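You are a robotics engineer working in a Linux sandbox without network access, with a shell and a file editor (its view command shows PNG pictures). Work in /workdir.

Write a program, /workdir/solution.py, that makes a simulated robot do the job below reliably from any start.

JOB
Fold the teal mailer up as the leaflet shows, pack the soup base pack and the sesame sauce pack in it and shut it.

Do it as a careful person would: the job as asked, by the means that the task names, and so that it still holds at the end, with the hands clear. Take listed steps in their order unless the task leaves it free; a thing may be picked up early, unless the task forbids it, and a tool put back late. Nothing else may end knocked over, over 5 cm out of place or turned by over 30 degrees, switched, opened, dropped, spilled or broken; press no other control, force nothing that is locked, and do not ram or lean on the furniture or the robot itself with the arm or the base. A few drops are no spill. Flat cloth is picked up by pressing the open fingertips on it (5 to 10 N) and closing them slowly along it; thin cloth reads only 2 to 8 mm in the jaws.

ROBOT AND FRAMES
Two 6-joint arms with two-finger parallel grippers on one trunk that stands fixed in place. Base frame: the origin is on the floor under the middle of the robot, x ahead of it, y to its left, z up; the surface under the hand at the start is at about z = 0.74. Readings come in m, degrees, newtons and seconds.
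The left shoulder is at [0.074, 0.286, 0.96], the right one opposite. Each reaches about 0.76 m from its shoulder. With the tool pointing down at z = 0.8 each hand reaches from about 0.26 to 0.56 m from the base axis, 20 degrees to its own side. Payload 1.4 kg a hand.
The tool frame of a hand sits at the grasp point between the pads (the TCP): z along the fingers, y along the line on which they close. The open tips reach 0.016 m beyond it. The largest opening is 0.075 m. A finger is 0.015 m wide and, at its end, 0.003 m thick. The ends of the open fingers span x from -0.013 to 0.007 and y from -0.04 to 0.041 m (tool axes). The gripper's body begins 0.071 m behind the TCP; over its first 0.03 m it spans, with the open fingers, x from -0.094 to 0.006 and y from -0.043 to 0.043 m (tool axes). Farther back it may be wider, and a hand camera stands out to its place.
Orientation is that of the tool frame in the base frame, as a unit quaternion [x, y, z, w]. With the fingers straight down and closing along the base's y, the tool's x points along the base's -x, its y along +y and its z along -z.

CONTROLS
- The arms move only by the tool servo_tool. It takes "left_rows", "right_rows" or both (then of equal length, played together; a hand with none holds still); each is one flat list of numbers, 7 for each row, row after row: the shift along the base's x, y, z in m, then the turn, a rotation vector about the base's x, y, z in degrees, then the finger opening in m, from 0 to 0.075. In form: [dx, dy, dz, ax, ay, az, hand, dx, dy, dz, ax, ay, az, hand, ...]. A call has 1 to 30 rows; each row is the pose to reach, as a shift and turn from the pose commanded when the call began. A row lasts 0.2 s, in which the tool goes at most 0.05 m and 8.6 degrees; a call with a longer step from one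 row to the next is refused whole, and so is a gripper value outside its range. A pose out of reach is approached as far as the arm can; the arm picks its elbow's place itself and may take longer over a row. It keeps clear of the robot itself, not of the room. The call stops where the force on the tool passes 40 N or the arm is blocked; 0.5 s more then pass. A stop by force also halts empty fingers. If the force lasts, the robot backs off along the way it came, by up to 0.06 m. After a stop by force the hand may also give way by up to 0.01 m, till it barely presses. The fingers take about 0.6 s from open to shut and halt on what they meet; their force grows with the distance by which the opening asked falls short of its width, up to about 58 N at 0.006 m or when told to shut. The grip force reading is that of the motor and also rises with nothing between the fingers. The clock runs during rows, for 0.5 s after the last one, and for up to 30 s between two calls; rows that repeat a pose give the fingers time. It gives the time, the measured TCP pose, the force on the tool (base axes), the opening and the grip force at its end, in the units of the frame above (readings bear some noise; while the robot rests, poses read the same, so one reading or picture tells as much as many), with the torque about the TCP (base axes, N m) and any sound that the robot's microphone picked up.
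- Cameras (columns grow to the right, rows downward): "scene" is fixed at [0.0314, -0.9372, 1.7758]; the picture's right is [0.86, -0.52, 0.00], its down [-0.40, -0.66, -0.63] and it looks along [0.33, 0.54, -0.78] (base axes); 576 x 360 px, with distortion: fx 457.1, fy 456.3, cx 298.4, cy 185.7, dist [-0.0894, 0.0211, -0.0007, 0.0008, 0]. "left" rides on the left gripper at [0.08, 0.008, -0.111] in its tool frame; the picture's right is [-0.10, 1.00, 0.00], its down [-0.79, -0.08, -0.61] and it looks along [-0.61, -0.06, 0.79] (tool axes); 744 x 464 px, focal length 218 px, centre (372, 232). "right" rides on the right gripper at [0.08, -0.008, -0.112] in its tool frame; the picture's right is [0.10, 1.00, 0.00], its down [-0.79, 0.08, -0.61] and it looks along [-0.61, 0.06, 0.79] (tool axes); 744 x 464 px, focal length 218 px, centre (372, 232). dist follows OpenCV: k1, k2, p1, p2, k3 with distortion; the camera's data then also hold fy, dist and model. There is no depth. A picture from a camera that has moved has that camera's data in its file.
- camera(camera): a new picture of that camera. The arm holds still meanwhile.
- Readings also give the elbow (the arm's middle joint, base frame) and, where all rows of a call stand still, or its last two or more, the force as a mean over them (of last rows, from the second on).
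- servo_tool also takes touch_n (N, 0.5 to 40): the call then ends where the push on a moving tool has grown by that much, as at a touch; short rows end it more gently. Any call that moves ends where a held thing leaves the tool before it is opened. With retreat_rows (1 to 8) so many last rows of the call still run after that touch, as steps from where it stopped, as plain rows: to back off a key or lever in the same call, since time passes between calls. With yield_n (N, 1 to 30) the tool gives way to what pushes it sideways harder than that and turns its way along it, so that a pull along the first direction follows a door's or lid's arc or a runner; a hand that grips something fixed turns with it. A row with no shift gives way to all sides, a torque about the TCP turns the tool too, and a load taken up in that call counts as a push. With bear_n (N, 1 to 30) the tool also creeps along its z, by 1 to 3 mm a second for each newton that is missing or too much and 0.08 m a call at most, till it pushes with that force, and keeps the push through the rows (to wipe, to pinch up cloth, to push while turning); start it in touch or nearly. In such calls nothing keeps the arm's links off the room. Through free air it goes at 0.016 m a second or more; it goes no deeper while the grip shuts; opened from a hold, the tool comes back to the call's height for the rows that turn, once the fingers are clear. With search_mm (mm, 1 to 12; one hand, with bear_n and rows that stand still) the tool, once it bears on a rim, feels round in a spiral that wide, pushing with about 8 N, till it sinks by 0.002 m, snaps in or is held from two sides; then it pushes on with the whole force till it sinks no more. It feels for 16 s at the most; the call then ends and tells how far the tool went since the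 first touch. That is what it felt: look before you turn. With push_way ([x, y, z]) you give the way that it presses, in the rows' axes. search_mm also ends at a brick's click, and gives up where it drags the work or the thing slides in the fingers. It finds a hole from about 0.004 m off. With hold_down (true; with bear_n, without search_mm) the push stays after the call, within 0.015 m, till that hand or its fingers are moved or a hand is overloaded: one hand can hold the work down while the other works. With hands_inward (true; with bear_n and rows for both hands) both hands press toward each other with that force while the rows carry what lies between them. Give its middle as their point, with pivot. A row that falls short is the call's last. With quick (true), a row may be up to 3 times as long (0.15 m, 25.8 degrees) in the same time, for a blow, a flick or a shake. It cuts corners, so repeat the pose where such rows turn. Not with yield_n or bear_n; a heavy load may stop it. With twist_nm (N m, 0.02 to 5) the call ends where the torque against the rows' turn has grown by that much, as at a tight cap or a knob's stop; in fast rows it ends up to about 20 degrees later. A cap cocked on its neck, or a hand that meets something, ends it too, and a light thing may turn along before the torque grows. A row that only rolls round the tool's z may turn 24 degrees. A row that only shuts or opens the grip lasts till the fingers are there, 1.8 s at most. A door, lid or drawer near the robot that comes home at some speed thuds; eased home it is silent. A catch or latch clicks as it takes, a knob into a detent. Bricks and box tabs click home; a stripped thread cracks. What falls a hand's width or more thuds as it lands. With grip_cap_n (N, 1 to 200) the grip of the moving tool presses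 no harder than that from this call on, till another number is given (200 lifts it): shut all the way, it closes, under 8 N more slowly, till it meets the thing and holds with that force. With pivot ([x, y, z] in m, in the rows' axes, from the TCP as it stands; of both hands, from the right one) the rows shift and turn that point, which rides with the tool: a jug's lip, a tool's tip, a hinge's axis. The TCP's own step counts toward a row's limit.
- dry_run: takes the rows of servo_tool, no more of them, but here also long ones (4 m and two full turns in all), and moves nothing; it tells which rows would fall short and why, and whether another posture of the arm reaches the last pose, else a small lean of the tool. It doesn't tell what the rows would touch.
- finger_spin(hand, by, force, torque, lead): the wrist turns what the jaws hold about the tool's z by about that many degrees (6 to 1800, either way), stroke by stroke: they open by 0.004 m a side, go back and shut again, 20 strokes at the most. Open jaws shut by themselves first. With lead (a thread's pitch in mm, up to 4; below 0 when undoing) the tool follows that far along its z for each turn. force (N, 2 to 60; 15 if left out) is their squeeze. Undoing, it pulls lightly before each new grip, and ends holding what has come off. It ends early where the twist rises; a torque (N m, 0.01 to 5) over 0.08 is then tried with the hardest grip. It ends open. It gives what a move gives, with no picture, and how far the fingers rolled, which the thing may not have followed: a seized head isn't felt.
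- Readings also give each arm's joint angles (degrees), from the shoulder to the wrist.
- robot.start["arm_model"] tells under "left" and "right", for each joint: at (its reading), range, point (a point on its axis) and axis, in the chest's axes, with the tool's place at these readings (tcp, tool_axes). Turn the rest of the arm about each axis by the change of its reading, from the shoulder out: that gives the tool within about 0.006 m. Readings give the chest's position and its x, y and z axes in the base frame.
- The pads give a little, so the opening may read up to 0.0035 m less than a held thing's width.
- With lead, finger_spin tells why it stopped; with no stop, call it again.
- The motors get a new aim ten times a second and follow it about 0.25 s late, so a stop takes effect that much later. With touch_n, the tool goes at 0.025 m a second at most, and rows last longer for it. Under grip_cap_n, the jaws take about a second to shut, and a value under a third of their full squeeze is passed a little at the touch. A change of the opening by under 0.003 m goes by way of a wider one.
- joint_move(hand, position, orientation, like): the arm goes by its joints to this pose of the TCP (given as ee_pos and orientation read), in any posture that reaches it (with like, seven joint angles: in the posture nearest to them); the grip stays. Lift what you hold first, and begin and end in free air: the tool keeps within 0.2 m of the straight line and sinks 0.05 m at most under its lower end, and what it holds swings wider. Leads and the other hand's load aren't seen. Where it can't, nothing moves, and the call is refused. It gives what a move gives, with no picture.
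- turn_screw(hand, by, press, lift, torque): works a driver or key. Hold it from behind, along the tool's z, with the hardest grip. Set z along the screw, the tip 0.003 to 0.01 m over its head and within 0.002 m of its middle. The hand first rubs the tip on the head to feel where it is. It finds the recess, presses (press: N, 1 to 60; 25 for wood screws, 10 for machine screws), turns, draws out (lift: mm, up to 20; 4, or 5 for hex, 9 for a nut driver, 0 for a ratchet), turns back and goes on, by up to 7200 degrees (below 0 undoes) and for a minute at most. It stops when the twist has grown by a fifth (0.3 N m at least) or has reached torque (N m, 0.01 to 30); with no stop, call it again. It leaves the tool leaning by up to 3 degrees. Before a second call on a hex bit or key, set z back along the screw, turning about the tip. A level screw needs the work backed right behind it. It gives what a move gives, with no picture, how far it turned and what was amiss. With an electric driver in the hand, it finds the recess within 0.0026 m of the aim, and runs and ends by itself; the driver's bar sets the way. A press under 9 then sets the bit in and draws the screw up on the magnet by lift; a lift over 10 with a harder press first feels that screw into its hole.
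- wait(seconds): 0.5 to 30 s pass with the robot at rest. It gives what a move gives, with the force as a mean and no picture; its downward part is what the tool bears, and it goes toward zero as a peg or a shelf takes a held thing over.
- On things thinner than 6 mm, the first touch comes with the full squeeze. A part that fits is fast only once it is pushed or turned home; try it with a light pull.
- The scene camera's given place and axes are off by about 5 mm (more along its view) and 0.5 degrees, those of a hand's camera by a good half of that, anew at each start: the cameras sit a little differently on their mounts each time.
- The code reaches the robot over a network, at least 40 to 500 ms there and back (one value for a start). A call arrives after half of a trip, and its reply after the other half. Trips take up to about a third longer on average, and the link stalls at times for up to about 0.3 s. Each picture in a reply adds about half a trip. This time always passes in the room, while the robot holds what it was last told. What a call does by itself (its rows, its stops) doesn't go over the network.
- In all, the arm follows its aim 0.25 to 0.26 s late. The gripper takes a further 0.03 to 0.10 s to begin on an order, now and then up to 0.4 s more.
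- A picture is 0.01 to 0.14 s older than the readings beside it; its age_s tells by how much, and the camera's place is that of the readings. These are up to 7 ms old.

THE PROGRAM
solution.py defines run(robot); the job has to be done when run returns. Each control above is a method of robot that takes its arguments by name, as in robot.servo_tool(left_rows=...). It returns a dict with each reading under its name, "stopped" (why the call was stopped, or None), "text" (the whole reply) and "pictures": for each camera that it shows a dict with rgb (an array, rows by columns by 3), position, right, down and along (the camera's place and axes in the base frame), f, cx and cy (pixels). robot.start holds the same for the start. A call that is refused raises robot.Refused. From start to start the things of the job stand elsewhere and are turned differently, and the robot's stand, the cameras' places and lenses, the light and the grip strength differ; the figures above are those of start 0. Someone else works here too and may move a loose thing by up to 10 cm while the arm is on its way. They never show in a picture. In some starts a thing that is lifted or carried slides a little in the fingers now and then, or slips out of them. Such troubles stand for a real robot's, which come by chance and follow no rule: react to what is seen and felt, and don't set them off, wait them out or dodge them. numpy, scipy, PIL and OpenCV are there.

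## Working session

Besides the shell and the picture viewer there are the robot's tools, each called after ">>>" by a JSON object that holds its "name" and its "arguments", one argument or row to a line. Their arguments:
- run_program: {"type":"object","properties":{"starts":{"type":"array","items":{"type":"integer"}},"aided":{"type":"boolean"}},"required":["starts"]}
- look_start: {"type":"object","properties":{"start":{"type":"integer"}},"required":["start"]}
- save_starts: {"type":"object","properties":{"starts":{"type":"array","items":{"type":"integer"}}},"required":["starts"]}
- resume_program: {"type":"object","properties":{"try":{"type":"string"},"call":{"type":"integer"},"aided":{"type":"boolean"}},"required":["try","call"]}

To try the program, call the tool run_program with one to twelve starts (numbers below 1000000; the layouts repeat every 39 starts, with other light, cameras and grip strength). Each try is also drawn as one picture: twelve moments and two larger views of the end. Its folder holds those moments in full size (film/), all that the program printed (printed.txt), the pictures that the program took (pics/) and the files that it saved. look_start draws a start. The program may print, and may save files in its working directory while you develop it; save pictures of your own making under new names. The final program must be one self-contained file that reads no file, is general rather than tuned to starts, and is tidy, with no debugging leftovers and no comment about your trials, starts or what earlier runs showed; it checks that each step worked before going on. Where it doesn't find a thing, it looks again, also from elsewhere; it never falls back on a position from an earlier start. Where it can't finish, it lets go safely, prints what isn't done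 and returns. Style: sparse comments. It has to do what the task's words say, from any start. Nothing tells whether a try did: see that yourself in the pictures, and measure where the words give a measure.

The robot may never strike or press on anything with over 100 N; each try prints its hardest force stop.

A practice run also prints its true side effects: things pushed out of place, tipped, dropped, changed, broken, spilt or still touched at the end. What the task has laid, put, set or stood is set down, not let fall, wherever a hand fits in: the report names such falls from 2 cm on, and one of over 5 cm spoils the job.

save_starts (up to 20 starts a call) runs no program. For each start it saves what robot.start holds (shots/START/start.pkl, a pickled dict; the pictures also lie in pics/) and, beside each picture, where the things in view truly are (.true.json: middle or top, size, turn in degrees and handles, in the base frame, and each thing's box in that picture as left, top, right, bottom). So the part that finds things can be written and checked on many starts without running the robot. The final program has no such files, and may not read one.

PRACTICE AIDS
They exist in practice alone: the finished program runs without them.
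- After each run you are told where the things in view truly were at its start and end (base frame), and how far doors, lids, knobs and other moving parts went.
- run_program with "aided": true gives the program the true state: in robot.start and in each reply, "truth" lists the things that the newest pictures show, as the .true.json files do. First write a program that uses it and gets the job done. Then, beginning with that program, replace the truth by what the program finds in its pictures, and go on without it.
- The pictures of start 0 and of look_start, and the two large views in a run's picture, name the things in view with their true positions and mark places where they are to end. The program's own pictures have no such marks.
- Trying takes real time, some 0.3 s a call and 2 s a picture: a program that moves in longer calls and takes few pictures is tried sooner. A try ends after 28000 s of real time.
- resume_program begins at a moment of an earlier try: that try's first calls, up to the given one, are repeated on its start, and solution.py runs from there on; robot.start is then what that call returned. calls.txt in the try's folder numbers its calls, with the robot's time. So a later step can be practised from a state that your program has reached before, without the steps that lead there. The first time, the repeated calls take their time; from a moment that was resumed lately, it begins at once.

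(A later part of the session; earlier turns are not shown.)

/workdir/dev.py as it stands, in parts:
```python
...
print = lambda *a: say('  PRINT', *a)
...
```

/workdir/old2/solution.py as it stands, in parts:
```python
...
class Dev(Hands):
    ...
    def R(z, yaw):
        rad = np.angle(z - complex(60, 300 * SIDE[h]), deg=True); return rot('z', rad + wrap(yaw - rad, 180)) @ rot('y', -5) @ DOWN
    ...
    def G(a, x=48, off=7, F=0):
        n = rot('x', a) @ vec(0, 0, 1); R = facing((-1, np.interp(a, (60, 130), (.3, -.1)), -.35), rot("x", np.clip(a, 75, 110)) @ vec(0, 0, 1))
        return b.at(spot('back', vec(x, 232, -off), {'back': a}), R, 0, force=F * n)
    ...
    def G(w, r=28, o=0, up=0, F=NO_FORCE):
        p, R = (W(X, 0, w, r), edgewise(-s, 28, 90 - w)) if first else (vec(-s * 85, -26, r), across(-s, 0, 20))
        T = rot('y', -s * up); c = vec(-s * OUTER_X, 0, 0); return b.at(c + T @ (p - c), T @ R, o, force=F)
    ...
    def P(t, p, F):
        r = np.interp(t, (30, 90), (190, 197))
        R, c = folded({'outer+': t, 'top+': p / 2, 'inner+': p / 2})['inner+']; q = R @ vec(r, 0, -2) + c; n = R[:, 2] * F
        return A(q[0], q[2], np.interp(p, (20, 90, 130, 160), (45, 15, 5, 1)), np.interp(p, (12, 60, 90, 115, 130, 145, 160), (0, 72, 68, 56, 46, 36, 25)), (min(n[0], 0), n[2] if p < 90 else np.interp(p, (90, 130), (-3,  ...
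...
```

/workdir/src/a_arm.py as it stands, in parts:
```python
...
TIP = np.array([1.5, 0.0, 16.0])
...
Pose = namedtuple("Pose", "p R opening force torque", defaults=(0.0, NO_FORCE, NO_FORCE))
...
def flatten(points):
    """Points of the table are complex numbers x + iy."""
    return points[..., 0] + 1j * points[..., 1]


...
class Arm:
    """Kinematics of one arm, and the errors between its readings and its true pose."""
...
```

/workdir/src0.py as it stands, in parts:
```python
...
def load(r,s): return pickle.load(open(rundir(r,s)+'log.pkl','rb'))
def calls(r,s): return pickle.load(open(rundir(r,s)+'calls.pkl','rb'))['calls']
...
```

View /workdir/v/a.png

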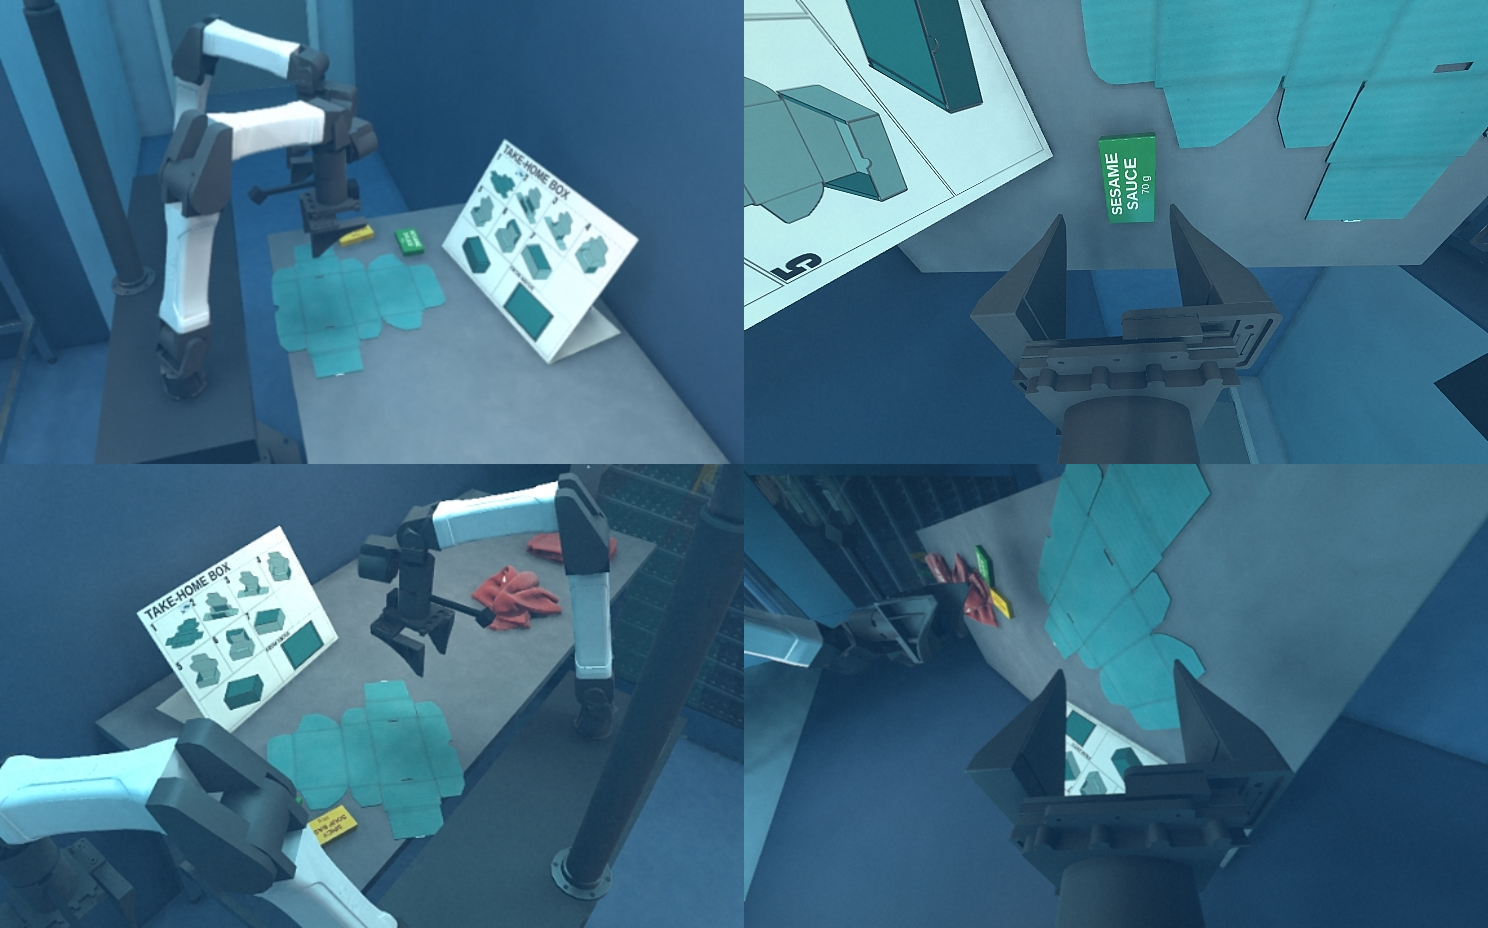

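```bash
cd /workdir && python3 - <<'E'
from src0 import *
import os,re
rows=[];picks=[]
for d in sorted(glob.glob('runs/0[78]*')):
    if not os.path.exists(d+'/calls.pkl'): continue
    r,s=int(d[5:8]),int(d.split('start')[1].split('_')[0])
    try: C=pickle.load(open(d+'/calls.pkl','rb'))['calls']
    except Exception as e: continue
    prev=None
    for c in C:
        if c['at'][0].startswith('shove:'):
            h=c['hands'][0]; G,P=Pose(*c['goal'][h]),Pose(*c['pose'][h]); F=np.array(c['reply'][h+'_wrist_force'])
            if np.linalg.norm(G.force[:2])>0:
                way=flatten(G.force); out=flatten(G.p)-flatten(Arm(h).seat)
                rows.append((F[2],np.linalg.norm(F[:2]),np.linalg.norm((P.p+P.R@TIP-G.p-G.R@TIP)[:2]),np.angle(way/out,deg=True),abs(out),r,s,c['n']))
        if c['at'][0].startswith('pick:'):
            h=c['hands'][0]; picks.append((c['reply'][h+'_joint angles'][3],r,s,c['n'],np.linalg.norm(c['reply'][h+'_wrist_force']),bool(c['reply']['stopped'])))
rows=np.array(rows); print(len(rows)); print(rows[np.argsort(-rows[:,0])[:14]].round(0))
print('outward',(abs(rows[:,3])<45).sum(), np.percentile(rows[abs(rows[:,3])<45,0],[10,50,90]), np.percentile(rows[abs(rows[:,3])>45,0],[10,50,90]))
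p=np.array(sorted(picks)); print(len(p)); print(p[:20].round(0))
E
grep -l "force on the tool passed" runs/0[78]*/log.txt runs/08*/printed.txt; ./lb 83 | sed -E 's/\{[^}]*\}//g; s/\[L[^]]*tilt2[0-9]\]//g' | grep -v -E '^start23[68]'; python3 near.py 11 83
```

```text
593
[[ 24.  20.  91. -21. 580.  83. 238. 134.]
 [ 22.  17.  96. -13. 564.  83. 238. 147.]
 [ 19.  20.  81. -13. 550.  83. 238. 146.]
 [ 18.  18. 119.   1. 489.  73.   6. 136.]
 [ 18.  17. 107. -27. 538.  79. 126. 158.]
 [ 18.  18. 105.   1. 475.  73.   6. 135.]
 [ 17.  16.  81. -29. 530.  73.   9. 116.]
 [ 17.  15.  79. -28. 543.  73.   9. 117.]
 [ 15.  12.  95. -28. 525.  79. 126. 157.]
 [ 14.  15.  70.  -5. 485.  73.  17. 149.]
 [ 14.  13.  62. -43. 545.  75.  56. 171.]
 [ 14.  17.  69.  -5. 475.  75.  56. 210.]
 [ 14.  14.  56. -30. 557.  79. 126. 167.]
 [ 14.  15.  49. -44. 535.  73.  17. 125.]]
outward 227 [ 0.06  1.5  10.56] [1.3 2.7 4.3]
1350
[[ 28.  75.  56.  94.   0.   0.]
 [ 30.  75.  56.  64.   2.   0.]
 [ 30.  83. 236. 114.   4.   1.]
 [ 31.  75.  56.  79.   1.   0.]
 [ 35.  83. 235. 116.   2.   0.]
 [ 36.  83. 212.  98.  12.   0.]
 [ 37.  77.  70.  93.   8.   0.]
 [ 37.  79. 120. 132.   5.   0.]
 [ 37.  83. 235. 115.   1.   0.]
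 [ 38.  83. 212.  92.   2.   0.]
 [ 38.  79. 120. 126.  11.   0.]
 [ 38.  75.  64.  64.  13.   0.]
 [ 38.  77.  70.  96.   3.   0.]
 [ 38.  83. 236. 138.   3.   0.]
 [ 38.  83. 235. 110.   3.   0.]
 [ 38.  83. 235. 114.   1.   0.]
 [ 38.  75.  64.  68.   1.   0.]
 [ 39.  83. 212.  96.   2.   0.]
 [ 39.  77.  70.  94.  13.   0.]
 [ 39.  83. 236. 134.  10.   0.]]
runs/072_start19/log.txt
runs/075_start41/log.txt
runs/075_start42/log.txt
runs/075_start64/log.txt
runs/083_start236/log.txt
runs/083_start238/log.txt
start212 11:calibrate 88:pick 106:pick 123:pick . . . . . . 202:calibrate 272:front  317:crease  335:drag 350:back  367:drag 382:ears1  402:drag 417:ears-1  440:side1 *  472:drag 490:side-1 *  521:pack_i 521:pick 548:pack_i 548:pick 574:drag 589:tuck  614:wing1  644:wing-1  675:lid  <DONE 696 time 1416.3 cpu 73>
start235 11:calibrate 88:pick 105:pick . . . 159:calibrate 229:front  260:crease  277:drag  293:back  309:drag 324:ears1  344:ears-1  367:side1 *  400:side-1 *  430:pack_i 430:pick 455:pack_i 455:pick 480:tuck  505:wing1  534:wing-1  563:lid  <DONE 584 time 1152.8 cpu 64>
start241 11:calibrate 89:pick 106:pick 123:pick . . . 175:calibrate 245:front  279:crease  296:back  312:drag 327:ears1  347:ears-1  370:side1 *  403:side-1 *  436:pack_i 436:pick 461:pack_i 461:pick 486:tuck  511:wing1  540:wing-1  570:lid  <DONE 593 time 1300.6 cpu 59>
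start244 11:calibrate 89:pick 108:pick 127:pick . . . 180:calibrate 250:front  283:crease  302:back  318:drag 333:ears1  353:ears-1  376:side1 *  407:side-1 *  439:pack_i 439:pick 465:pack_i 465:pick 490:tuck  513:wing1  543:wing-1  572:lid  <DONE 595 time 1287.1 cpu 60>
start246 11:calibrate 89:pick 108:pick . . . 161:calibrate 231:front  264:drag  281:crease  301:back  317:drag 333:ears1  353:ears-1  376:side1 *  407:side-1 *  438:pack_i 438:pick 463:pack_i 463:pick 488:tuck  512:wing1  540:wing-1  570:lid  <DONE 593 time 1217.2 cpu 64>
start252 11:calibrate 90:pick 107:pick . . 149:calibrate 221:front  257:crease  274:back  290:drag 307:ears1  327:ears-1  350:side1 *  381:side-1 *  412:pack_i 412:pick 437:pack_i 437:pick 465:tuck  493:wing1  524:wing-1  553:lid <!! 563 ['stopped in row 1 (right hand): held thing left tool; commanded pose is now measured one']>  <DONE 577 time 1145.4 cpu 58>
start253 11:calibrate [L0 (483,-330,-111) e0.0,0.0,0.0  q0.60 ] 91:pick 109:rake 124:rake 139:pick [L1 (484,-329,-110) e1.0,1.1,0.2  q0.54 0.65 ] . [L2 (466,-332,-100) e1.9,0.7,0.1  q0.50 0.68 ] . . [L4 (482,-187,-147) e0.8,-0.7,-0.2  q0.60 0.72 ] . . . 230:calibrate 302:front  338:crease  356:drag 373:back  390:drag 407:ears1  427:ears-1  450:side1 *  484:side-1 *  516:pack_i 516:pick 543:pack_i 543:pick 566:tuck  590:wing1  621:wing-1  650:lid  <DONE 672 time 1608.9 cpu 79>
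start259 11:calibrate 88:pick 107:pick 126:pick . . . . . 197:calibrate 267:front  301:crease  320:back  336:drag 353:ears1  373:drag 390:ears-1  413:side1 *  444:side-1 *  477:pack_i 477:pick 502:pack_i 502:pick 526:tuck  551:wing1  582:drag 597:wing-1  627:lid  <DONE 650 time 1232.4 cpu 65>
start264 11:calibrate 92:pick 110:pick 125:pick . . . . 189:calibrate 260:front <card is not between fingers> 284:front  313:crease  332:back  348:drag 365:ears1  385:ears-1  408:side1 *  441:side-1 *  475:pack_i 475:pick 502:pack_i 502:pick 530:tuck  556:wing1  587:wing-1  618:lid  <DONE 639 time 1303.1 cpu 64>
start270 11:calibrate 88:pick 105:pick . . 146:calibrate 216:front  248:crease  265:drag 280:back  296:drag 313:ears1  333:ears-1  356:side1 *  389:side-1 *  420:pack_i 420:pick 446:pack_i 446:pick 471:tuck  498:wing1  527:wing-1  557:lid  <DONE 578 time 1121.1 cpu 62>
raise_front go("left", *map(pry, (3, 5, 7, 9, 12, 16, 20, 26, 32, 12 | ba~48:-0@83/264/267 ti~48:0@83/264/267
raise_front go("left", pry(30, 0, 0, 85)) 10 | ba~0:18@83/212/298 ti~0:18@83/212/298
raise_front go("left", under(low, 85), under(low, 60), under(low, 12 | ba~17:-0@83/264/269 ti~17:0@83/264/269
raise_front go("left", *(under(tipped, force=(0, np.interp(tipped 12 | ba~57:-0@83/264/270 ti~57:0@83/264/270
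raise_front go("left", held(65, 65, -1.3), step=12) 12 | ba~64:-0@83/264/271 ti~64:0@83/264/271
raise_front grip(hand, 0, rest=4) 12 | ba~64:-0@83/264/272 ti~64:0@83/264/272
raise_front go("left", held(50, 68), held(34, 74, 2), held(17, 84 11 | fr~109:97@83/253/326
crease_front go(hand, pose(fold, 28, 28, tipped=tipped), step=12) 12 | ti~0:27@83/246/283
crease_front grip(hand, 0, rest=4) 12 | ti~0:27@83/246/287
crease_front go(HAND[s], pose(fold, 105, 28)) 12 | ti~1:27@83/235/269,27@83/236/306
fold_ears-1 go(hand, rear(55, 1), rear(40, 0), rear(40, 0, 20, 50 12 | ba~62:75@83/238/363,74@83/253/433
fold_ears-1 go(hand, near(0, 0), *map(near, (15, 30, 45, 60, 66)) 12 | ba~62:75@83/238/364,74@83/253/434
fold_ears-1 go(hand, near(50, 1), near(30, 0), near(20, 0), near( 12 | ba~62:75@83/238/365,74@83/253/435
roll_side1 go(hand, *(lead(90, rolled, 3) for rolled in (90, 100 12 | t+~98:85@83/236/422 i+~63:76@83/236/422
shut_lid go(hand, *map(swing, np.linspace(start, max(50, start 12 | tu~116:128@83/264/623
raise_front go("left", pry(32, 6, 1.6), pry(24, 4, 0.8), pry(18,  11 | ba~18:-0@83/264/268 ti~18:0@83/264/268
```

```bash
cd /workdir && cat src/h_folds.py
```

```text
def edgewise(s, tilt, pitch=0.0):
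    """Box frame: the jaws close along y, and the hand leans out toward its camera on side s."""
    return rot("x", pitch) @ rot("y", s * tilt) @ facing((0, 0, -1), (s, 0, 0))


def across(s, tilt, pitch=0.0):
    """Box frame: the jaws close along x, the camera is in front, and the hand leans out to side s."""
    return rot("x", pitch) @ rot("y", s * tilt) @ facing((0, 0, -1), (0, -1, 0))


def on_front(x, fold, height, outside=0.0, tipped=0.0):
    """A point of the front wall, with the floor tipped up about its back crease."""
    return (vec(x, WALL_Y, CARD / 2)
            + rot("x", -tipped) @ (rot("x", -fold) @ (0, -height, -outside) - (0, 2 * WALL_Y, 0)))


class Folder(Eyes):
    """The folds. Side s is +1 for the box's right side and the right hand, -1 for the left ones."""

    def __init__(self, robot):
        super().__init__(robot)
        self.locked = set()

    def at(self, tip, R, opening=0.0, finger=0, force=NO_FORCE, torque=NO_FORCE):
        """A pose given in the box frame, by the middle of the fingertips or the tip of one finger (+1 or -1)."""
        B, origin = self.mailer.frame()
        offset = TIP + (0, finger * (opening / 2 + 1.5), 0)
        return Pose(origin + B @ (tip - R @ offset), B @ R, opening, B @ force, B @ torque)

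    def front_pad_at(self, point, R, opening, force=NO_FORCE, depth=0.0):
        finger = -np.sign(R[1, 1])
        return self.at(point + R @ (0, 1.5 * finger, depth), R, opening, finger, force)

    def pin(self, hand, x, y, R, force, opening=0.0):
        self.go(hand, self.at((x, y, 22), R, opening))
        self.go(hand, self.eased(hand, self.at((x, y, 5), R, opening, force=(0, 0, -force))), step=9)

    def pinch(self, hand):
        self.grip(hand, 0, rest=4)
        if not 0.8 < self.opening(hand) < 7:
            raise Failed("the card is not between the fingers")

    def on_wall(self, s, x, tilt, fold, height=28.0, opening=0.0, down=0.0, tipped=0.0):
        return self.at(on_front(s * x, fold, height, 0, tipped), edgewise(s, tilt, 90 - fold - tipped), opening,
                       force=(0, 0, -down))

    def take_front(self, s, x, tilt):
        """Pinches the front wall and sets the floor down. Returns the hand's pose as a function of the wall's fold."""
        hand, pose = HAND[s], partial(self.on_wall, s, x, tilt)
        fold, tipped = np.clip(self.mailer["front"] + 2, 50, 85), self.mailer["floor"]
        self.approach(hand, pose(fold, 85, 40, tipped=tipped))
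        self.go(hand, pose(fold, 28, 28, tipped=tipped), step=12)
        self.settle(hand)
        self.pinch(hand)
        if tipped:
            self.go(hand, pose(max(fold, 65), tipped=tipped / 2), pose(max(fold, 70)), step=12)
            self.mailer = self.mailer.rocked(False)
        return pose

    def leave_front(self, s, pose, fold):
        self.go(HAND[s], pose(fold), pose(fold, opening=28), rest=2)
        self.go(HAND[s], pose(fold, 105, 28))

    def drag(self, z, yaw):
        """Slides the mailer to a place by its front wall. If it tips back when let go, it recoils a little."""
        def slack(s):
            arm = self.arms[HAND[s]]
            body = np.concatenate(arm.parts(self.on_wall(s, -15, 8, 80))[:2])
            return min(arm.slack(arm.aim(self.on_wall(s, -15, 8, 75, 85))), (body[:, 0].min() - SHELF) / 3)

        s, recoil = max(MARK, key=slack), 18j * spin(yaw) * (self.mailer["floor"] > 0)
        pose = self.take_front(s, -15, 8)
        self.mailer = self.mailer.placed(z + recoil, yaw)
        self.go(HAND[s], pose(83), step=15, swing=4)
        self.leave_front(s, pose, 83)

    def raise_front(self):
        """With the back wall pinned, pries the front edge up, pinches it and lays the floor down under it."""
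        x, wall, holding = -45, -FRONT_EDGE - WALL_Y, edgewise(1, 15, -14)

        def pry(tipped, push=6.0, lift=2.5, reach=wall, above=0.0, down=0.0):
            R = rot("z", np.interp(tipped, (9, 12), (5, -4))) @ edgewise(
                -1, np.interp(tipped, (3, 9, 25, 44), (-6, 22, 22, 10)), 5 + 0.3 * tipped)
            force = rot("x", -tipped) @ (0, push, min(tipped / 8, 1.2 + tipped / 32, lift) - down)
            return self.front_pad_at(on_front(x, 0, reach, 0.5, tipped) + (0, 0, above) + 5 * R[:, 0], R, 66, force)

        def under(tipped, reach=wall, force=NO_FORCE):
            R = edgewise(-1, 0, np.interp(tipped, (12, 30), (22, 30)))
            return self.front_pad_at(on_front(x, 0, reach, 1.5, tipped), R, 60, rot("x", -tipped) @ force, 28)

        def held(tipped, slope, down=0.0):
            return self.front_pad_at(on_front(x, slope - tipped, wall, 0, tipped), edgewise(-1, 0, 90 - slope), 0,
                                     rot("x", -tipped) @ (0, 0, -down), 28)

        self.enter({"left": pry(0, 0, reach=72, above=70), "right": self.at((x + 10, 91, 80), holding)})
        self.pin("right", x + 10, 91, holding, 18)
        for _ in range(4 * (self.mailer["back"] < 12)):
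            self.go("left", pry(0, 0, reach=70, above=40), pry(0, 0, reach=63, above=6), step=15)
            self.settle("left")
            self.go("left", pry(0, 0, reach=62, down=1.5), pry(0, 2, down=2), pry(0, down=2.5), step=5, rest=1)
            self.go("left", *map(pry, (3, 5, 7, 9, 12, 16, 20, 26, 32, 38, 44)))
            if self.miss("left") @ unit(pry(44, lift=0).force) < 13:
                self.go("left", pry(32, 6, 1.6), pry(24, 4, 0.8), pry(18, 3, 0.3), pry(16, 0, 0), pry(16, 0, 0, 78),
                        step=20)
                break
            self.go("left", pry(30, 0, 0, 85))
        low = np.clip(self.mailer["back"] - 4, 12, 30)
        self.go("left", under(low, 85), under(low, 60), under(low, force=(0, 3, 0)), step=15)
        self.go("left", *(under(tipped, force=(0, np.interp(tipped, (17, 55), (2.5, 0.3)), 1.3))
                          for tipped in (18, 24, 32, 40, 50, 60) if tipped > low), step=12)
        self.go("left", held(65, 65, -1.3), step=12)
        self.pinch("left")
        self.rise("right", 30)
        self.go("right", self.at((40, 130, 60), holding), self.at((200, 150, 110), holding))
        beyond = [pose for pose in (held(0, fold, 3) for fold in (100, 105, 110)) if self.reaches("left", [pose], 0)]
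        self.go("left", held(50, 68), held(34, 74, 2), held(17, 84, 3), held(0, 95, 3), *beyond, step=10)
        self.wait(20)
        self.go("left", held(0, 80), held(0, 65))
        self.grip("left", 40)
        self.go("left", self.on_wall(-1, -x, 0, 65, 85, 40))
        self.mailer = self.mailer.but(dict(front=62, back=28, floor=0))

    def crease_front(self):
        """Bends the front wall far over, so that it stays up."""
        pose = self.take_front(1, -15, 8)
        self.go("right", *(pose(fold, down=2.5) for fold in (80, 100, 120, 146)), step=10, swing=5)
        self.wait(25)
        self.go("right", pose(120, down=1.5), pose(100, down=0.5))
        self.leave_front(1, pose, 85)
        self.mailer = self.mailer.but(dict(front=80))

    def raise_back(self):
        """With the left side flap pinned, swings the back wall and the lid far over with a finger."""
        holding, pushing = rot("z", 35) @ edgewise(-1, 42), rot("z", 45) @ edgewise(1, 50)
        start = max(self.mailer["back"], 22)

        def behind(fold, off=6.0, push=0.0, out=0.0):
            tip = spot("back", (45, 232, -off), {"back": fold}) + (out, out, 0)
            return self.at(tip, pushing, force=push * rot("x", fold)[:, 2])

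        self.enter({"left": self.at((-188, 8, 80), holding, 36), "right": behind(max(start, 55), 28, out=70)})
        self.pin("left", -188, 8, holding, 16, 36)
        self.go("right", behind(start, 28, out=50), behind(start, 28))
        self.go("right", *(behind(fold, push=1.1) for fold in np.linspace(start + 2, 148, 12)), step=20)
        self.wait(25)
        self.go("right", *(behind(fold, push=(fold - 80) / 55) for fold in (130, 115, 100, 85)),
                behind(78, 20), behind(78, 20, out=70))
        self.rise("left", 60)
        self.mailer = self.mailer.but(dict(back=79, floor=0))

    def prop(self, s, fold, x=55.0, off=7.0):
        """The pose of a finger that reaches in from side s to behind the lid."""
        return self.at(spot("back", (s * x, 232, -off), {"back": fold}), facing((-s, 0.3, -0.35), (0, -1, 0)))

    def prop_lid(self, s, fold):
        """Pushes the lid and the back wall upright. Returns the finger's way out."""
        prop = partial(self.prop, s)
        self.go(HAND[s], prop(100, 200), prop(55, 160, 15), prop(55, off=15))
        self.go(HAND[s], prop(70), prop(80), prop(fold), step=15)
        return [prop(75), prop(75, 170), prop(90, 220)]

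    def fold_ears(self, s):
        """Starts each ear of one side with a fingertip, then squeezes both far in between the jaws."""
        hand, holder, holding, R, hinge_y = HAND[s], HAND[-s], edgewise(-s, 20), edgewise(s, 42), 54.5

        def rear(fold, push=1.8, z=13.0, out=0.0):
            tip = s * (EAR_X + 35 * cos(fold) + 3 * sin(fold) + out), hinge_y + 9 * cos(fold) - 35 * sin(fold), z
            return self.at(tip, across(s, 56), force=(-s * push * sin(fold), -push * cos(fold), 0))

        def near(fold, push=1.8, z=17.0, out=0.0):
            tip = s * (EAR_X + 46.6 * cos(fold) - 8 + out), 46.6 * sin(fold) - hinge_y - 3, z
            return self.at(tip, R, np.interp(fold, (0, 65), (46, 20)), -np.sign(R[1, 1]),
                           (-s * push * sin(fold), push * cos(fold), 0))

        def both(fold, push=0.0):
            opening = min(WIDE, 2 * (hinge_y - 32 * sin(fold)) - 3 + 6 * cos(fold))
            return self.at((s * (EAR_X + 32 * cos(fold) + 5), 0, 17), R, opening, force=(-s * push, 0, 0))

        self.enter({holder: self.at((-s * 45, -10, 80), holding, 36), hand: rear(-25, 0, 70, 55)})
        self.pin(holder, -s * 45, -10, holding, 18, 36)
        self.go(hand, rear(-25, 0, out=35), rear(-25, 0), step=15)
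        self.go(hand, rear(0, 0), *map(rear, (15, 30, 45, 60, 75)), step=8)
        self.go(hand, rear(55, 1), rear(40, 0), rear(40, 0, 20, 50), near(-15, 0, 37, 50), near(-15, 0, out=30),
                near(-15, 0), step=15)
        self.go(hand, near(0, 0), *map(near, (15, 30, 45, 60, 66)), step=8)
        self.go(hand, near(50, 1), near(30, 0), near(20, 0), near(20, 0, out=30), self.at((s * 150, 0, 17), R, WIDE),
                step=15)
        self.go(hand, both(20), both(40, 2), both(60, 3), both(80, 3.5), both(100, 3.5), both(120, 3), both(135, 3),
                both(144, 3), step=6)
        self.wait(10)
        self.go(hand, both(120, 1.5), both(90), self.at((s * 150, 0, 17), R, 45), self.at((s * 150, 0, 90), R, 45),
                step=15)
        if self.mailer["back ear" + MARK[-s]] > 45:
            self.go(hand, *self.prop_lid(s, 83))
        self.rise(holder, 100)
        self.mailer = self.mailer.but({"front ear" + MARK[s]: 85, "back ear" + MARK[s]: 85})

    def roll_side(self, s):
        """Lifts the side flap to upright, rolls it over the ears and presses its tab home."""
        hand, holder, y = HAND[s], HAND[-s], -28

        def held(fold, height=28.0, opening=0.0, tipped=0.0, down=0.0):
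            if -s in self.locked:
                tip, R = vec(-s * 85, -26, height), across(-s, 0, 20)
            else:
                tip, R = on_front(-35 * s, fold, height), edgewise(-s, 28, 90 - fold)
            tipping, pivot = rot("y", -s * tipped), vec(-s * OUTER_X, 0, 0)
            return self.at(pivot + tipping @ (tip - pivot), tipping @ R, opening, force=(0, 0, -down))

        def finger(x, z, tilt, opening=0.0, force=(0, 0), pitch=12.0):
            R = across(s, tilt, pitch)
            return self.at((s * x, y, z), R, opening, -s * np.sign(R[0, 1]), (s * force[0], 0, force[1]))

        def lead(wall, rolled, push):
            R, t = folded({"outer+": wall, "top+": rolled / 2, "inner+": rolled / 2})["inner+"]
            (x, _, z), force = R @ (np.interp(wall, (30, 90), (190, 197)), 0, -2) + t, push * R[:, 2]
            up = force[2] if wall + rolled < 180 else np.interp(wall + rolled, (180, 220), (-3, -4.5))
            return finger(x, z, np.interp(rolled, (20, 90, 130, 160), (45, 15, 5, 1)) + (90 - wall) * (rolled > 70),
                          np.interp(rolled, (12, 60, 90, 115, 130, 145, 160), (0, 72, 68, 56, 46, 36, 25)),
                          (min(force[0], 0), up), np.interp(wall, (30, 90), (12, 20)))

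        self.heard, curled = "", self.mailer.curl(s) > 75
        astride = lead(np.clip(self.mailer["outer" + MARK[s]], 35, 70), 100, 0)
        self.enter({holder: held(80, 85, 40), hand: backed(astride, 70) if curled else finger(245, 60, 45)})
        self.go(holder, held(80, 28, 30), step=12)
        self.settle(holder)
        self.grip(holder, 0, rest=4)
        if curled:
            self.move({holder: [held(90), held(90, down=12)], hand: [astride]}, step=10)
            self.go(hand, lead(72, 106, 3), lead(90, 108, 3), step=6)
        else:
            self.move({holder: [held(88, tipped=7, down=1)], hand: [finger(235, 14, 45)]}, step=15)
            self.go(hand, finger(192, 14, 45), step=15)
            self.move({holder: [held(90), held(90, down=12)], hand: [lead(20, 8, 1.2)]}, step=10)
            self.go(hand, *(lead(wall, 12, 1.5) for wall in range(30, 91, 10)), step=12)
            self.go(hand, *(lead(90, rolled, 3.2) for rolled in (25, 40, 55, 70, 80)), step=6)
        self.go(holder, held(93), held(93, opening=30), rest=2)
        self.go(holder, held(93, 110, 30), self.prop(-s, 115, 160))
        way_out = self.prop_lid(-s, 90)
        self.go(hand, *(lead(90, rolled, 3) for rolled in (90, 100, 115, 130, 145, 160)[2 * curled:]), step=6)
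        home = self.seat_tab(s, y)
        self.grip(hand, 36 if home else 70, grip_cap_n=200)
        self.rise(hand, 75)
        self.move({holder: way_out, hand: [self.at((s * 170, y, 130), across(s, 20, 20), WIDE)]})
        if not home:
            raise Failed("the tab did not click")
        self.mailer = self.mailer.but({name + MARK[s]: fold for name, fold in ROLLED.items()})
        self.locked.add(s)

    def seat_tab(self, s, y):
        hand = HAND[s]

        def clamp(tilt, down=0.0, twist=0.0):
            return self.at((s * 85, y, 18), across(s, tilt, 20), force=(0, 0, -down), torque=(0, -s * twist, 0))

        self.go(hand, clamp(1, 2), rest=4, step=3)
        for tilt in (5, 0, 6):
            if self.opening(hand) > 11:
                self.go(hand, clamp(tilt), rest=2, swing=2)
        if not 7 < self.opening(hand) < 11:
            return "click" in self.heard
        self.go(hand, clamp(0, 8), grip_cap_n=20)
        for tilt, twist in ((-3, 0.6), (-6, 0.9), (-9, 1.0), (-12, 1.2), (-15, 1.3), (-18, 1.4)):
            if "click" not in self.heard:
                self.go(hand, clamp(tilt, 10, twist), swing=2)
        self.go(hand, clamp(0))
        return "click" in self.heard

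    def hold_box(self, s):
        pose = self.take_front(s, 35, 28)
        self.go(HAND[s], pose(84), pose(84, down=12))
        return pose

    def bend_tuck(self, s=1):
        """Takes the tuck flap loosely between the jaws, from the side, and rolls it over."""
        hand, holding = HAND[s], self.hold_box(-s)

        def fork(fold, opening, out=0.0, twist=0.0, lead=0.0):
            dip, tip = np.interp(fold, (10, 50), (27, 12)), (s * (50 + out), 245 + out / 4, 1.5)
            R = facing((-s * cos(dip), out / 700, -sin(dip)), rot("x", fold + lead)[:, 2])
            return self.at(spot("tuck", tip, dict(back=88, lid=2, tuck=fold)), R, opening, 0, (0, 8 * twist, 0),
                           (twist, 0, 0))

        start = max(self.mailer["tuck"], 0)
        self.enter({hand: fork(45, 40, 110)})
        self.go(hand, fork(start, 40, 70))
        self.go(hand, fork(start, 40), step=15)
        self.settle(hand)
        self.grip(hand, 3, rest=4)
        self.go(hand, *(fork(fold, np.interp(fold, (0, 60), (3, 7)), 0, 0.2, min(10, fold / 6))
                        for fold in range(15, 121, 15) if fold > start), swing=5)
        self.wait(6)
        self.go(hand, fork(100, 11, twist=0.1), fork(72, 16), fork(72, 24), rest=2)
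        self.go(hand, fork(72, 24, 70), fork(72, 24, 130))
        self.leave_front(-s, holding, 84)
        self.mailer = self.mailer.but(dict(tuck=73))

    def bend_wing(self, s):
        """Turns the wing forward in a pinch, then squeezes it toward the lid."""
        hand, holding = HAND[s], self.hold_box(-s)
        sideways = rot("z", s * 4) @ facing((-s * cos(20), 0, -sin(20)), (0, 0, 1))

        def turned(fold, opening=0.0, out=0.0, twist=0.0):
            R = rot("z", -s * fold) @ edgewise(s, 60)
            tip = spot("wing+", (103, 166, 1.5), {"back": 88, "wing+": fold}) * (s, 1, 1)
            return self.at(tip - out * R[:, 2], R, opening, torque=(0, 0, -s * twist))

        def squeezed(fold, push=0.0, out=0.0):
            x, y, z = spot("wing+", (112, 165, -np.interp(fold, (0, 90), (5, 1))),
                           {"back": np.interp(fold, (60, 120), (88, 90)), "wing+": fold})
            force = -push * vec(s * sin(fold), cos(fold) * np.interp(fold, (90, 140), (1, 0)), 0)
            return self.at((s * (x + out), y, z), sideways, 52 - y + np.interp(fold, (20, 105, 140), (29, 24, 0)),
                           -np.sign(sideways[1, 1]), force)

        start = self.mailer["wing" + MARK[s]]
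        if start < 25:
            self.enter({hand: turned(start, 40, 90)})
            self.go(hand, turned(start, 40), step=15)
            self.pinch(hand)
            self.go(hand, *(turned(fold, twist=0.13) for fold in (25, 42, 60, 76)), swing=5)
            self.wait(5)
            self.go(hand, turned(60, twist=0.06), turned(40), turned(40, 24), rest=2)
            self.go(hand, turned(40, 24, 60), turned(10, 24, 100), self.at((s * 180, 20, 150), across(s, 60), 40),
                    squeezed(20, out=50))
            start = 42
        else:
            self.enter({hand: squeezed(start - 22, out=70)})
        self.go(hand, squeezed(start - 22), step=15)
        self.go(hand, *(squeezed(fold, np.interp(fold, (start - 4, start + 38, 120), (0, 3.7, 5.5)))
                        for fold in np.linspace(start - 7, 122, 7)), step=6)
        self.insist(hand)
        self.go(hand, squeezed(138, 5.5), squeezed(153, 4), step=3)
        self.wait(10)
        self.go(hand, squeezed(130, 1.5), squeezed(100), self.at((s * 85, 26, 118), sideways, 70), step=8, rest=2)
        self.go(hand, self.at((s * 150, 26, 118), sideways, 70))
        self.leave_front(-s, holding, 84)
        self.mailer = self.mailer.but({"wing" + MARK[s]: 91})

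    def shut_lid(self, s=1):
        """Forks the corner of lid and tuck flap, which bends the flap in, swings both down and presses them home."""
        hand = HAND[s]

        def fork(fold, inset, opening, pitch, moment=0.0, inward=0.0, above=0.0):
            (lid, t), R = folded(dict(back=91, lid=fold))["lid"], edgewise(s, 22, pitch)
            return self.at(lid @ (s * 3, TUCK_Y - inset, -2) + t + (0, 0, above), R, opening, np.sign(R[1, 1]),
                           1000 * moment / (TUCK_Y - LID_Y - inset) * lid[:, 2] - inward * lid[:, 1])

        def swing(fold):
            stage = np.interp(fold, (start, 58, 76), (0, 58, 76))
            lag = np.interp(stage, (0, 30, 58, 70, 76), (9, 17, 14, 25, 27))
            moment = np.interp(fold - start, (0, 14 + start / 2, 60), (0, 0.19, 0.17))
            return fork(fold, np.interp(stage, (0, 30), (13, 19)), 30, fold - lag, moment,
                        np.interp(stage, (25, 55), (3.3, 1.3)))

        start = np.clip(self.mailer["lid"], 0, 52)
        pitch, lean = start - 9, start + 1.6 * (self.mailer["back"] - 91)
        entry = [fork(lean - 5, -46, 46, pitch + 12), fork(lean - 6, -18, 46, pitch + 6)]
        if self.mailer["tuck"] < 50:
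            raise Failed("the tuck flap has unfolded")
        self.approach(hand, entry[0])
        # A push along a half-shut lid would slide the box away, so the other hand leans against its back.
        behind = [self.at((-s * x, y, 44), across(-s, 50)) for x, y in ((130, 85), (0, 80), (0, 52))]
        if start > 15:
            self.enter({HAND[-s]: behind[0]})
            self.go(HAND[-s], *behind[1:], step=12)
        self.go(hand, entry[1], step=15)
        self.settle(hand)
        self.go(hand, fork(lean - 7, 5, 46, pitch + 1, inward=2.6), fork(lean - 4, 13, 40, pitch, inward=3.3), step=5)
        if self.miss(hand)[2] > 7:
            self.go(hand, *entry[::-1], step=12)
            raise Failed("a finger came down on the lid's edge")
        self.go(hand, *map(swing, np.linspace(start, max(50, start + 4), 8)), step=8)
        self.settle(hand)
        self.go(hand, *map(swing, (58, 64, 70, 76)), step=4)
        if self.miss(hand)[2] > 13:
            self.go(hand, swing(58), fork(42, 19, 40, 21), fork(38, -46, 40, 21), step=12)
            self.mailer = self.mailer.but(dict(lid=40))
            raise Failed("a flap caught on the rim")
        self.go(hand, fork(77, 19, 33, 35, 0.17), fork(80, 19, 33, 10, 0.17), fork(82, 19, 33, -3, 0.17), swing=4)
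        self.go(hand, *(self.eased(hand, fork(91, 19, 33, -3, moment)) for moment in (0.25, 0.6, 1.0)), step=5)
        self.wait(10)
        self.go(hand, fork(90, 19, 33, -3), fork(85, 19, 33, -3, above=90), step=10)
        if start > 15:
            self.go(HAND[-s], *behind[1::-1])
        self.mailer = self.mailer.but(dict(back=90, lid=90, tuck=89))


class Rehearsal(Folder):
    """Goes through a fold without moving, to tell where on the table it can be done."""

    def __init__(self, job, fold, ideal):
        vars(self).update(vars(job), goal=dict(job.goal), locked=set(job.locked), mailer=job.mailer.placed(*ideal))
        self.ideal, self.card, self.poses = ideal, np.concatenate(self.mailer.polygons()), {}
        fold(self)

    def move(self, paths, **_):
        for name, path in paths.items():
            self.poses.setdefault(name, []).extend(path)
            self.goal[name] = path[-1]

    def enter(self, poses):
        self.move({name: [pose] for name, pose in poses.items()})

    def approach(self, name, pose):
        self.go(name, pose)

    def reaches(self, *_):
        return False

    def miss(self, name):
        return np.zeros(3)

    def succeed(self, *_):
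        return True

    settle = wait = pinch = seat_tab = succeed

    def margins(self, z, yaw):
        """For each place, the least slack of a joint or, at 3 mm a degree, of the room on the table."""
        turned = spin(yaw - self.ideal[1])[:, None]
        margins = [26 - 2 * np.abs(np.angle(turned, deg=True))]

        def moved(points):
            return raised(z[:, None] + turned * (flatten(points) - self.ideal[0]), points[:, 2])

        def clear(points):
            return Floorplan.read(self.table.clear, flatten(moved(points)) - 0.45 * points[:, 2])

        room = [clear(self.card) - 10, Floorplan.read(self.table.on_table, z[:, None]) - 40]
        for name, poses in self.poses.items():
            arm, (p, R, _, force, _) = self.arms[name], map(np.array, zip(*poses))
            q = arm.solve(moved(p), raised(turned[..., None] * (R[:, 0] + 1j * R[:, 1]), R[:, 2]).swapaxes(-1, -2))
            margins.append(arm.slack(q + [arm.aim(pose) for pose in poses] - arm.solve(p, R)))
            hands = np.array([np.concatenate(arm.parts(pose)[:5]) for pose in poses])
            hand, low = np.concatenate(hands), hands[hands[..., 2] < 135]
            bearing = np.r_[(p + R @ TIP)[force[:, 2] < -8], hands[(hands[..., 2] < 4) & (force[:, 2:] < -1)]]
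            room += [moved(low[ConvexHull(low[:, :2]).vertices])[..., 0] - SHELF - 8,
                     clear(hand[ConvexHull(hand).vertices]) - 10,
                     Floorplan.read(self.table.on_table, flatten(moved(bearing))) - 8]
        return np.concatenate(margins + [part / 3 for part in room], 1).min(1)

    def better_place(self, place):
        """A place to which the mailer should be moved first, or None."""
        x, y, yaw = np.mgrid[-70:71:10, -80:61:10, -18:19:3].reshape(3, -1)
        z, yaw = np.r_[place[0], self.ideal[0] + x + 1j * y], np.r_[place[1], self.ideal[1] + yaw]
        margins = self.margins(z, yaw)
        best = np.argmax(np.minimum(margins, 9)
                         - np.hypot(np.abs(z - self.ideal[0]) / 25, wrap(yaw - self.ideal[1]) / 8))
        return (z[best], yaw[best]) if margins[0] < min(1, margins[best] - 3) else None
```

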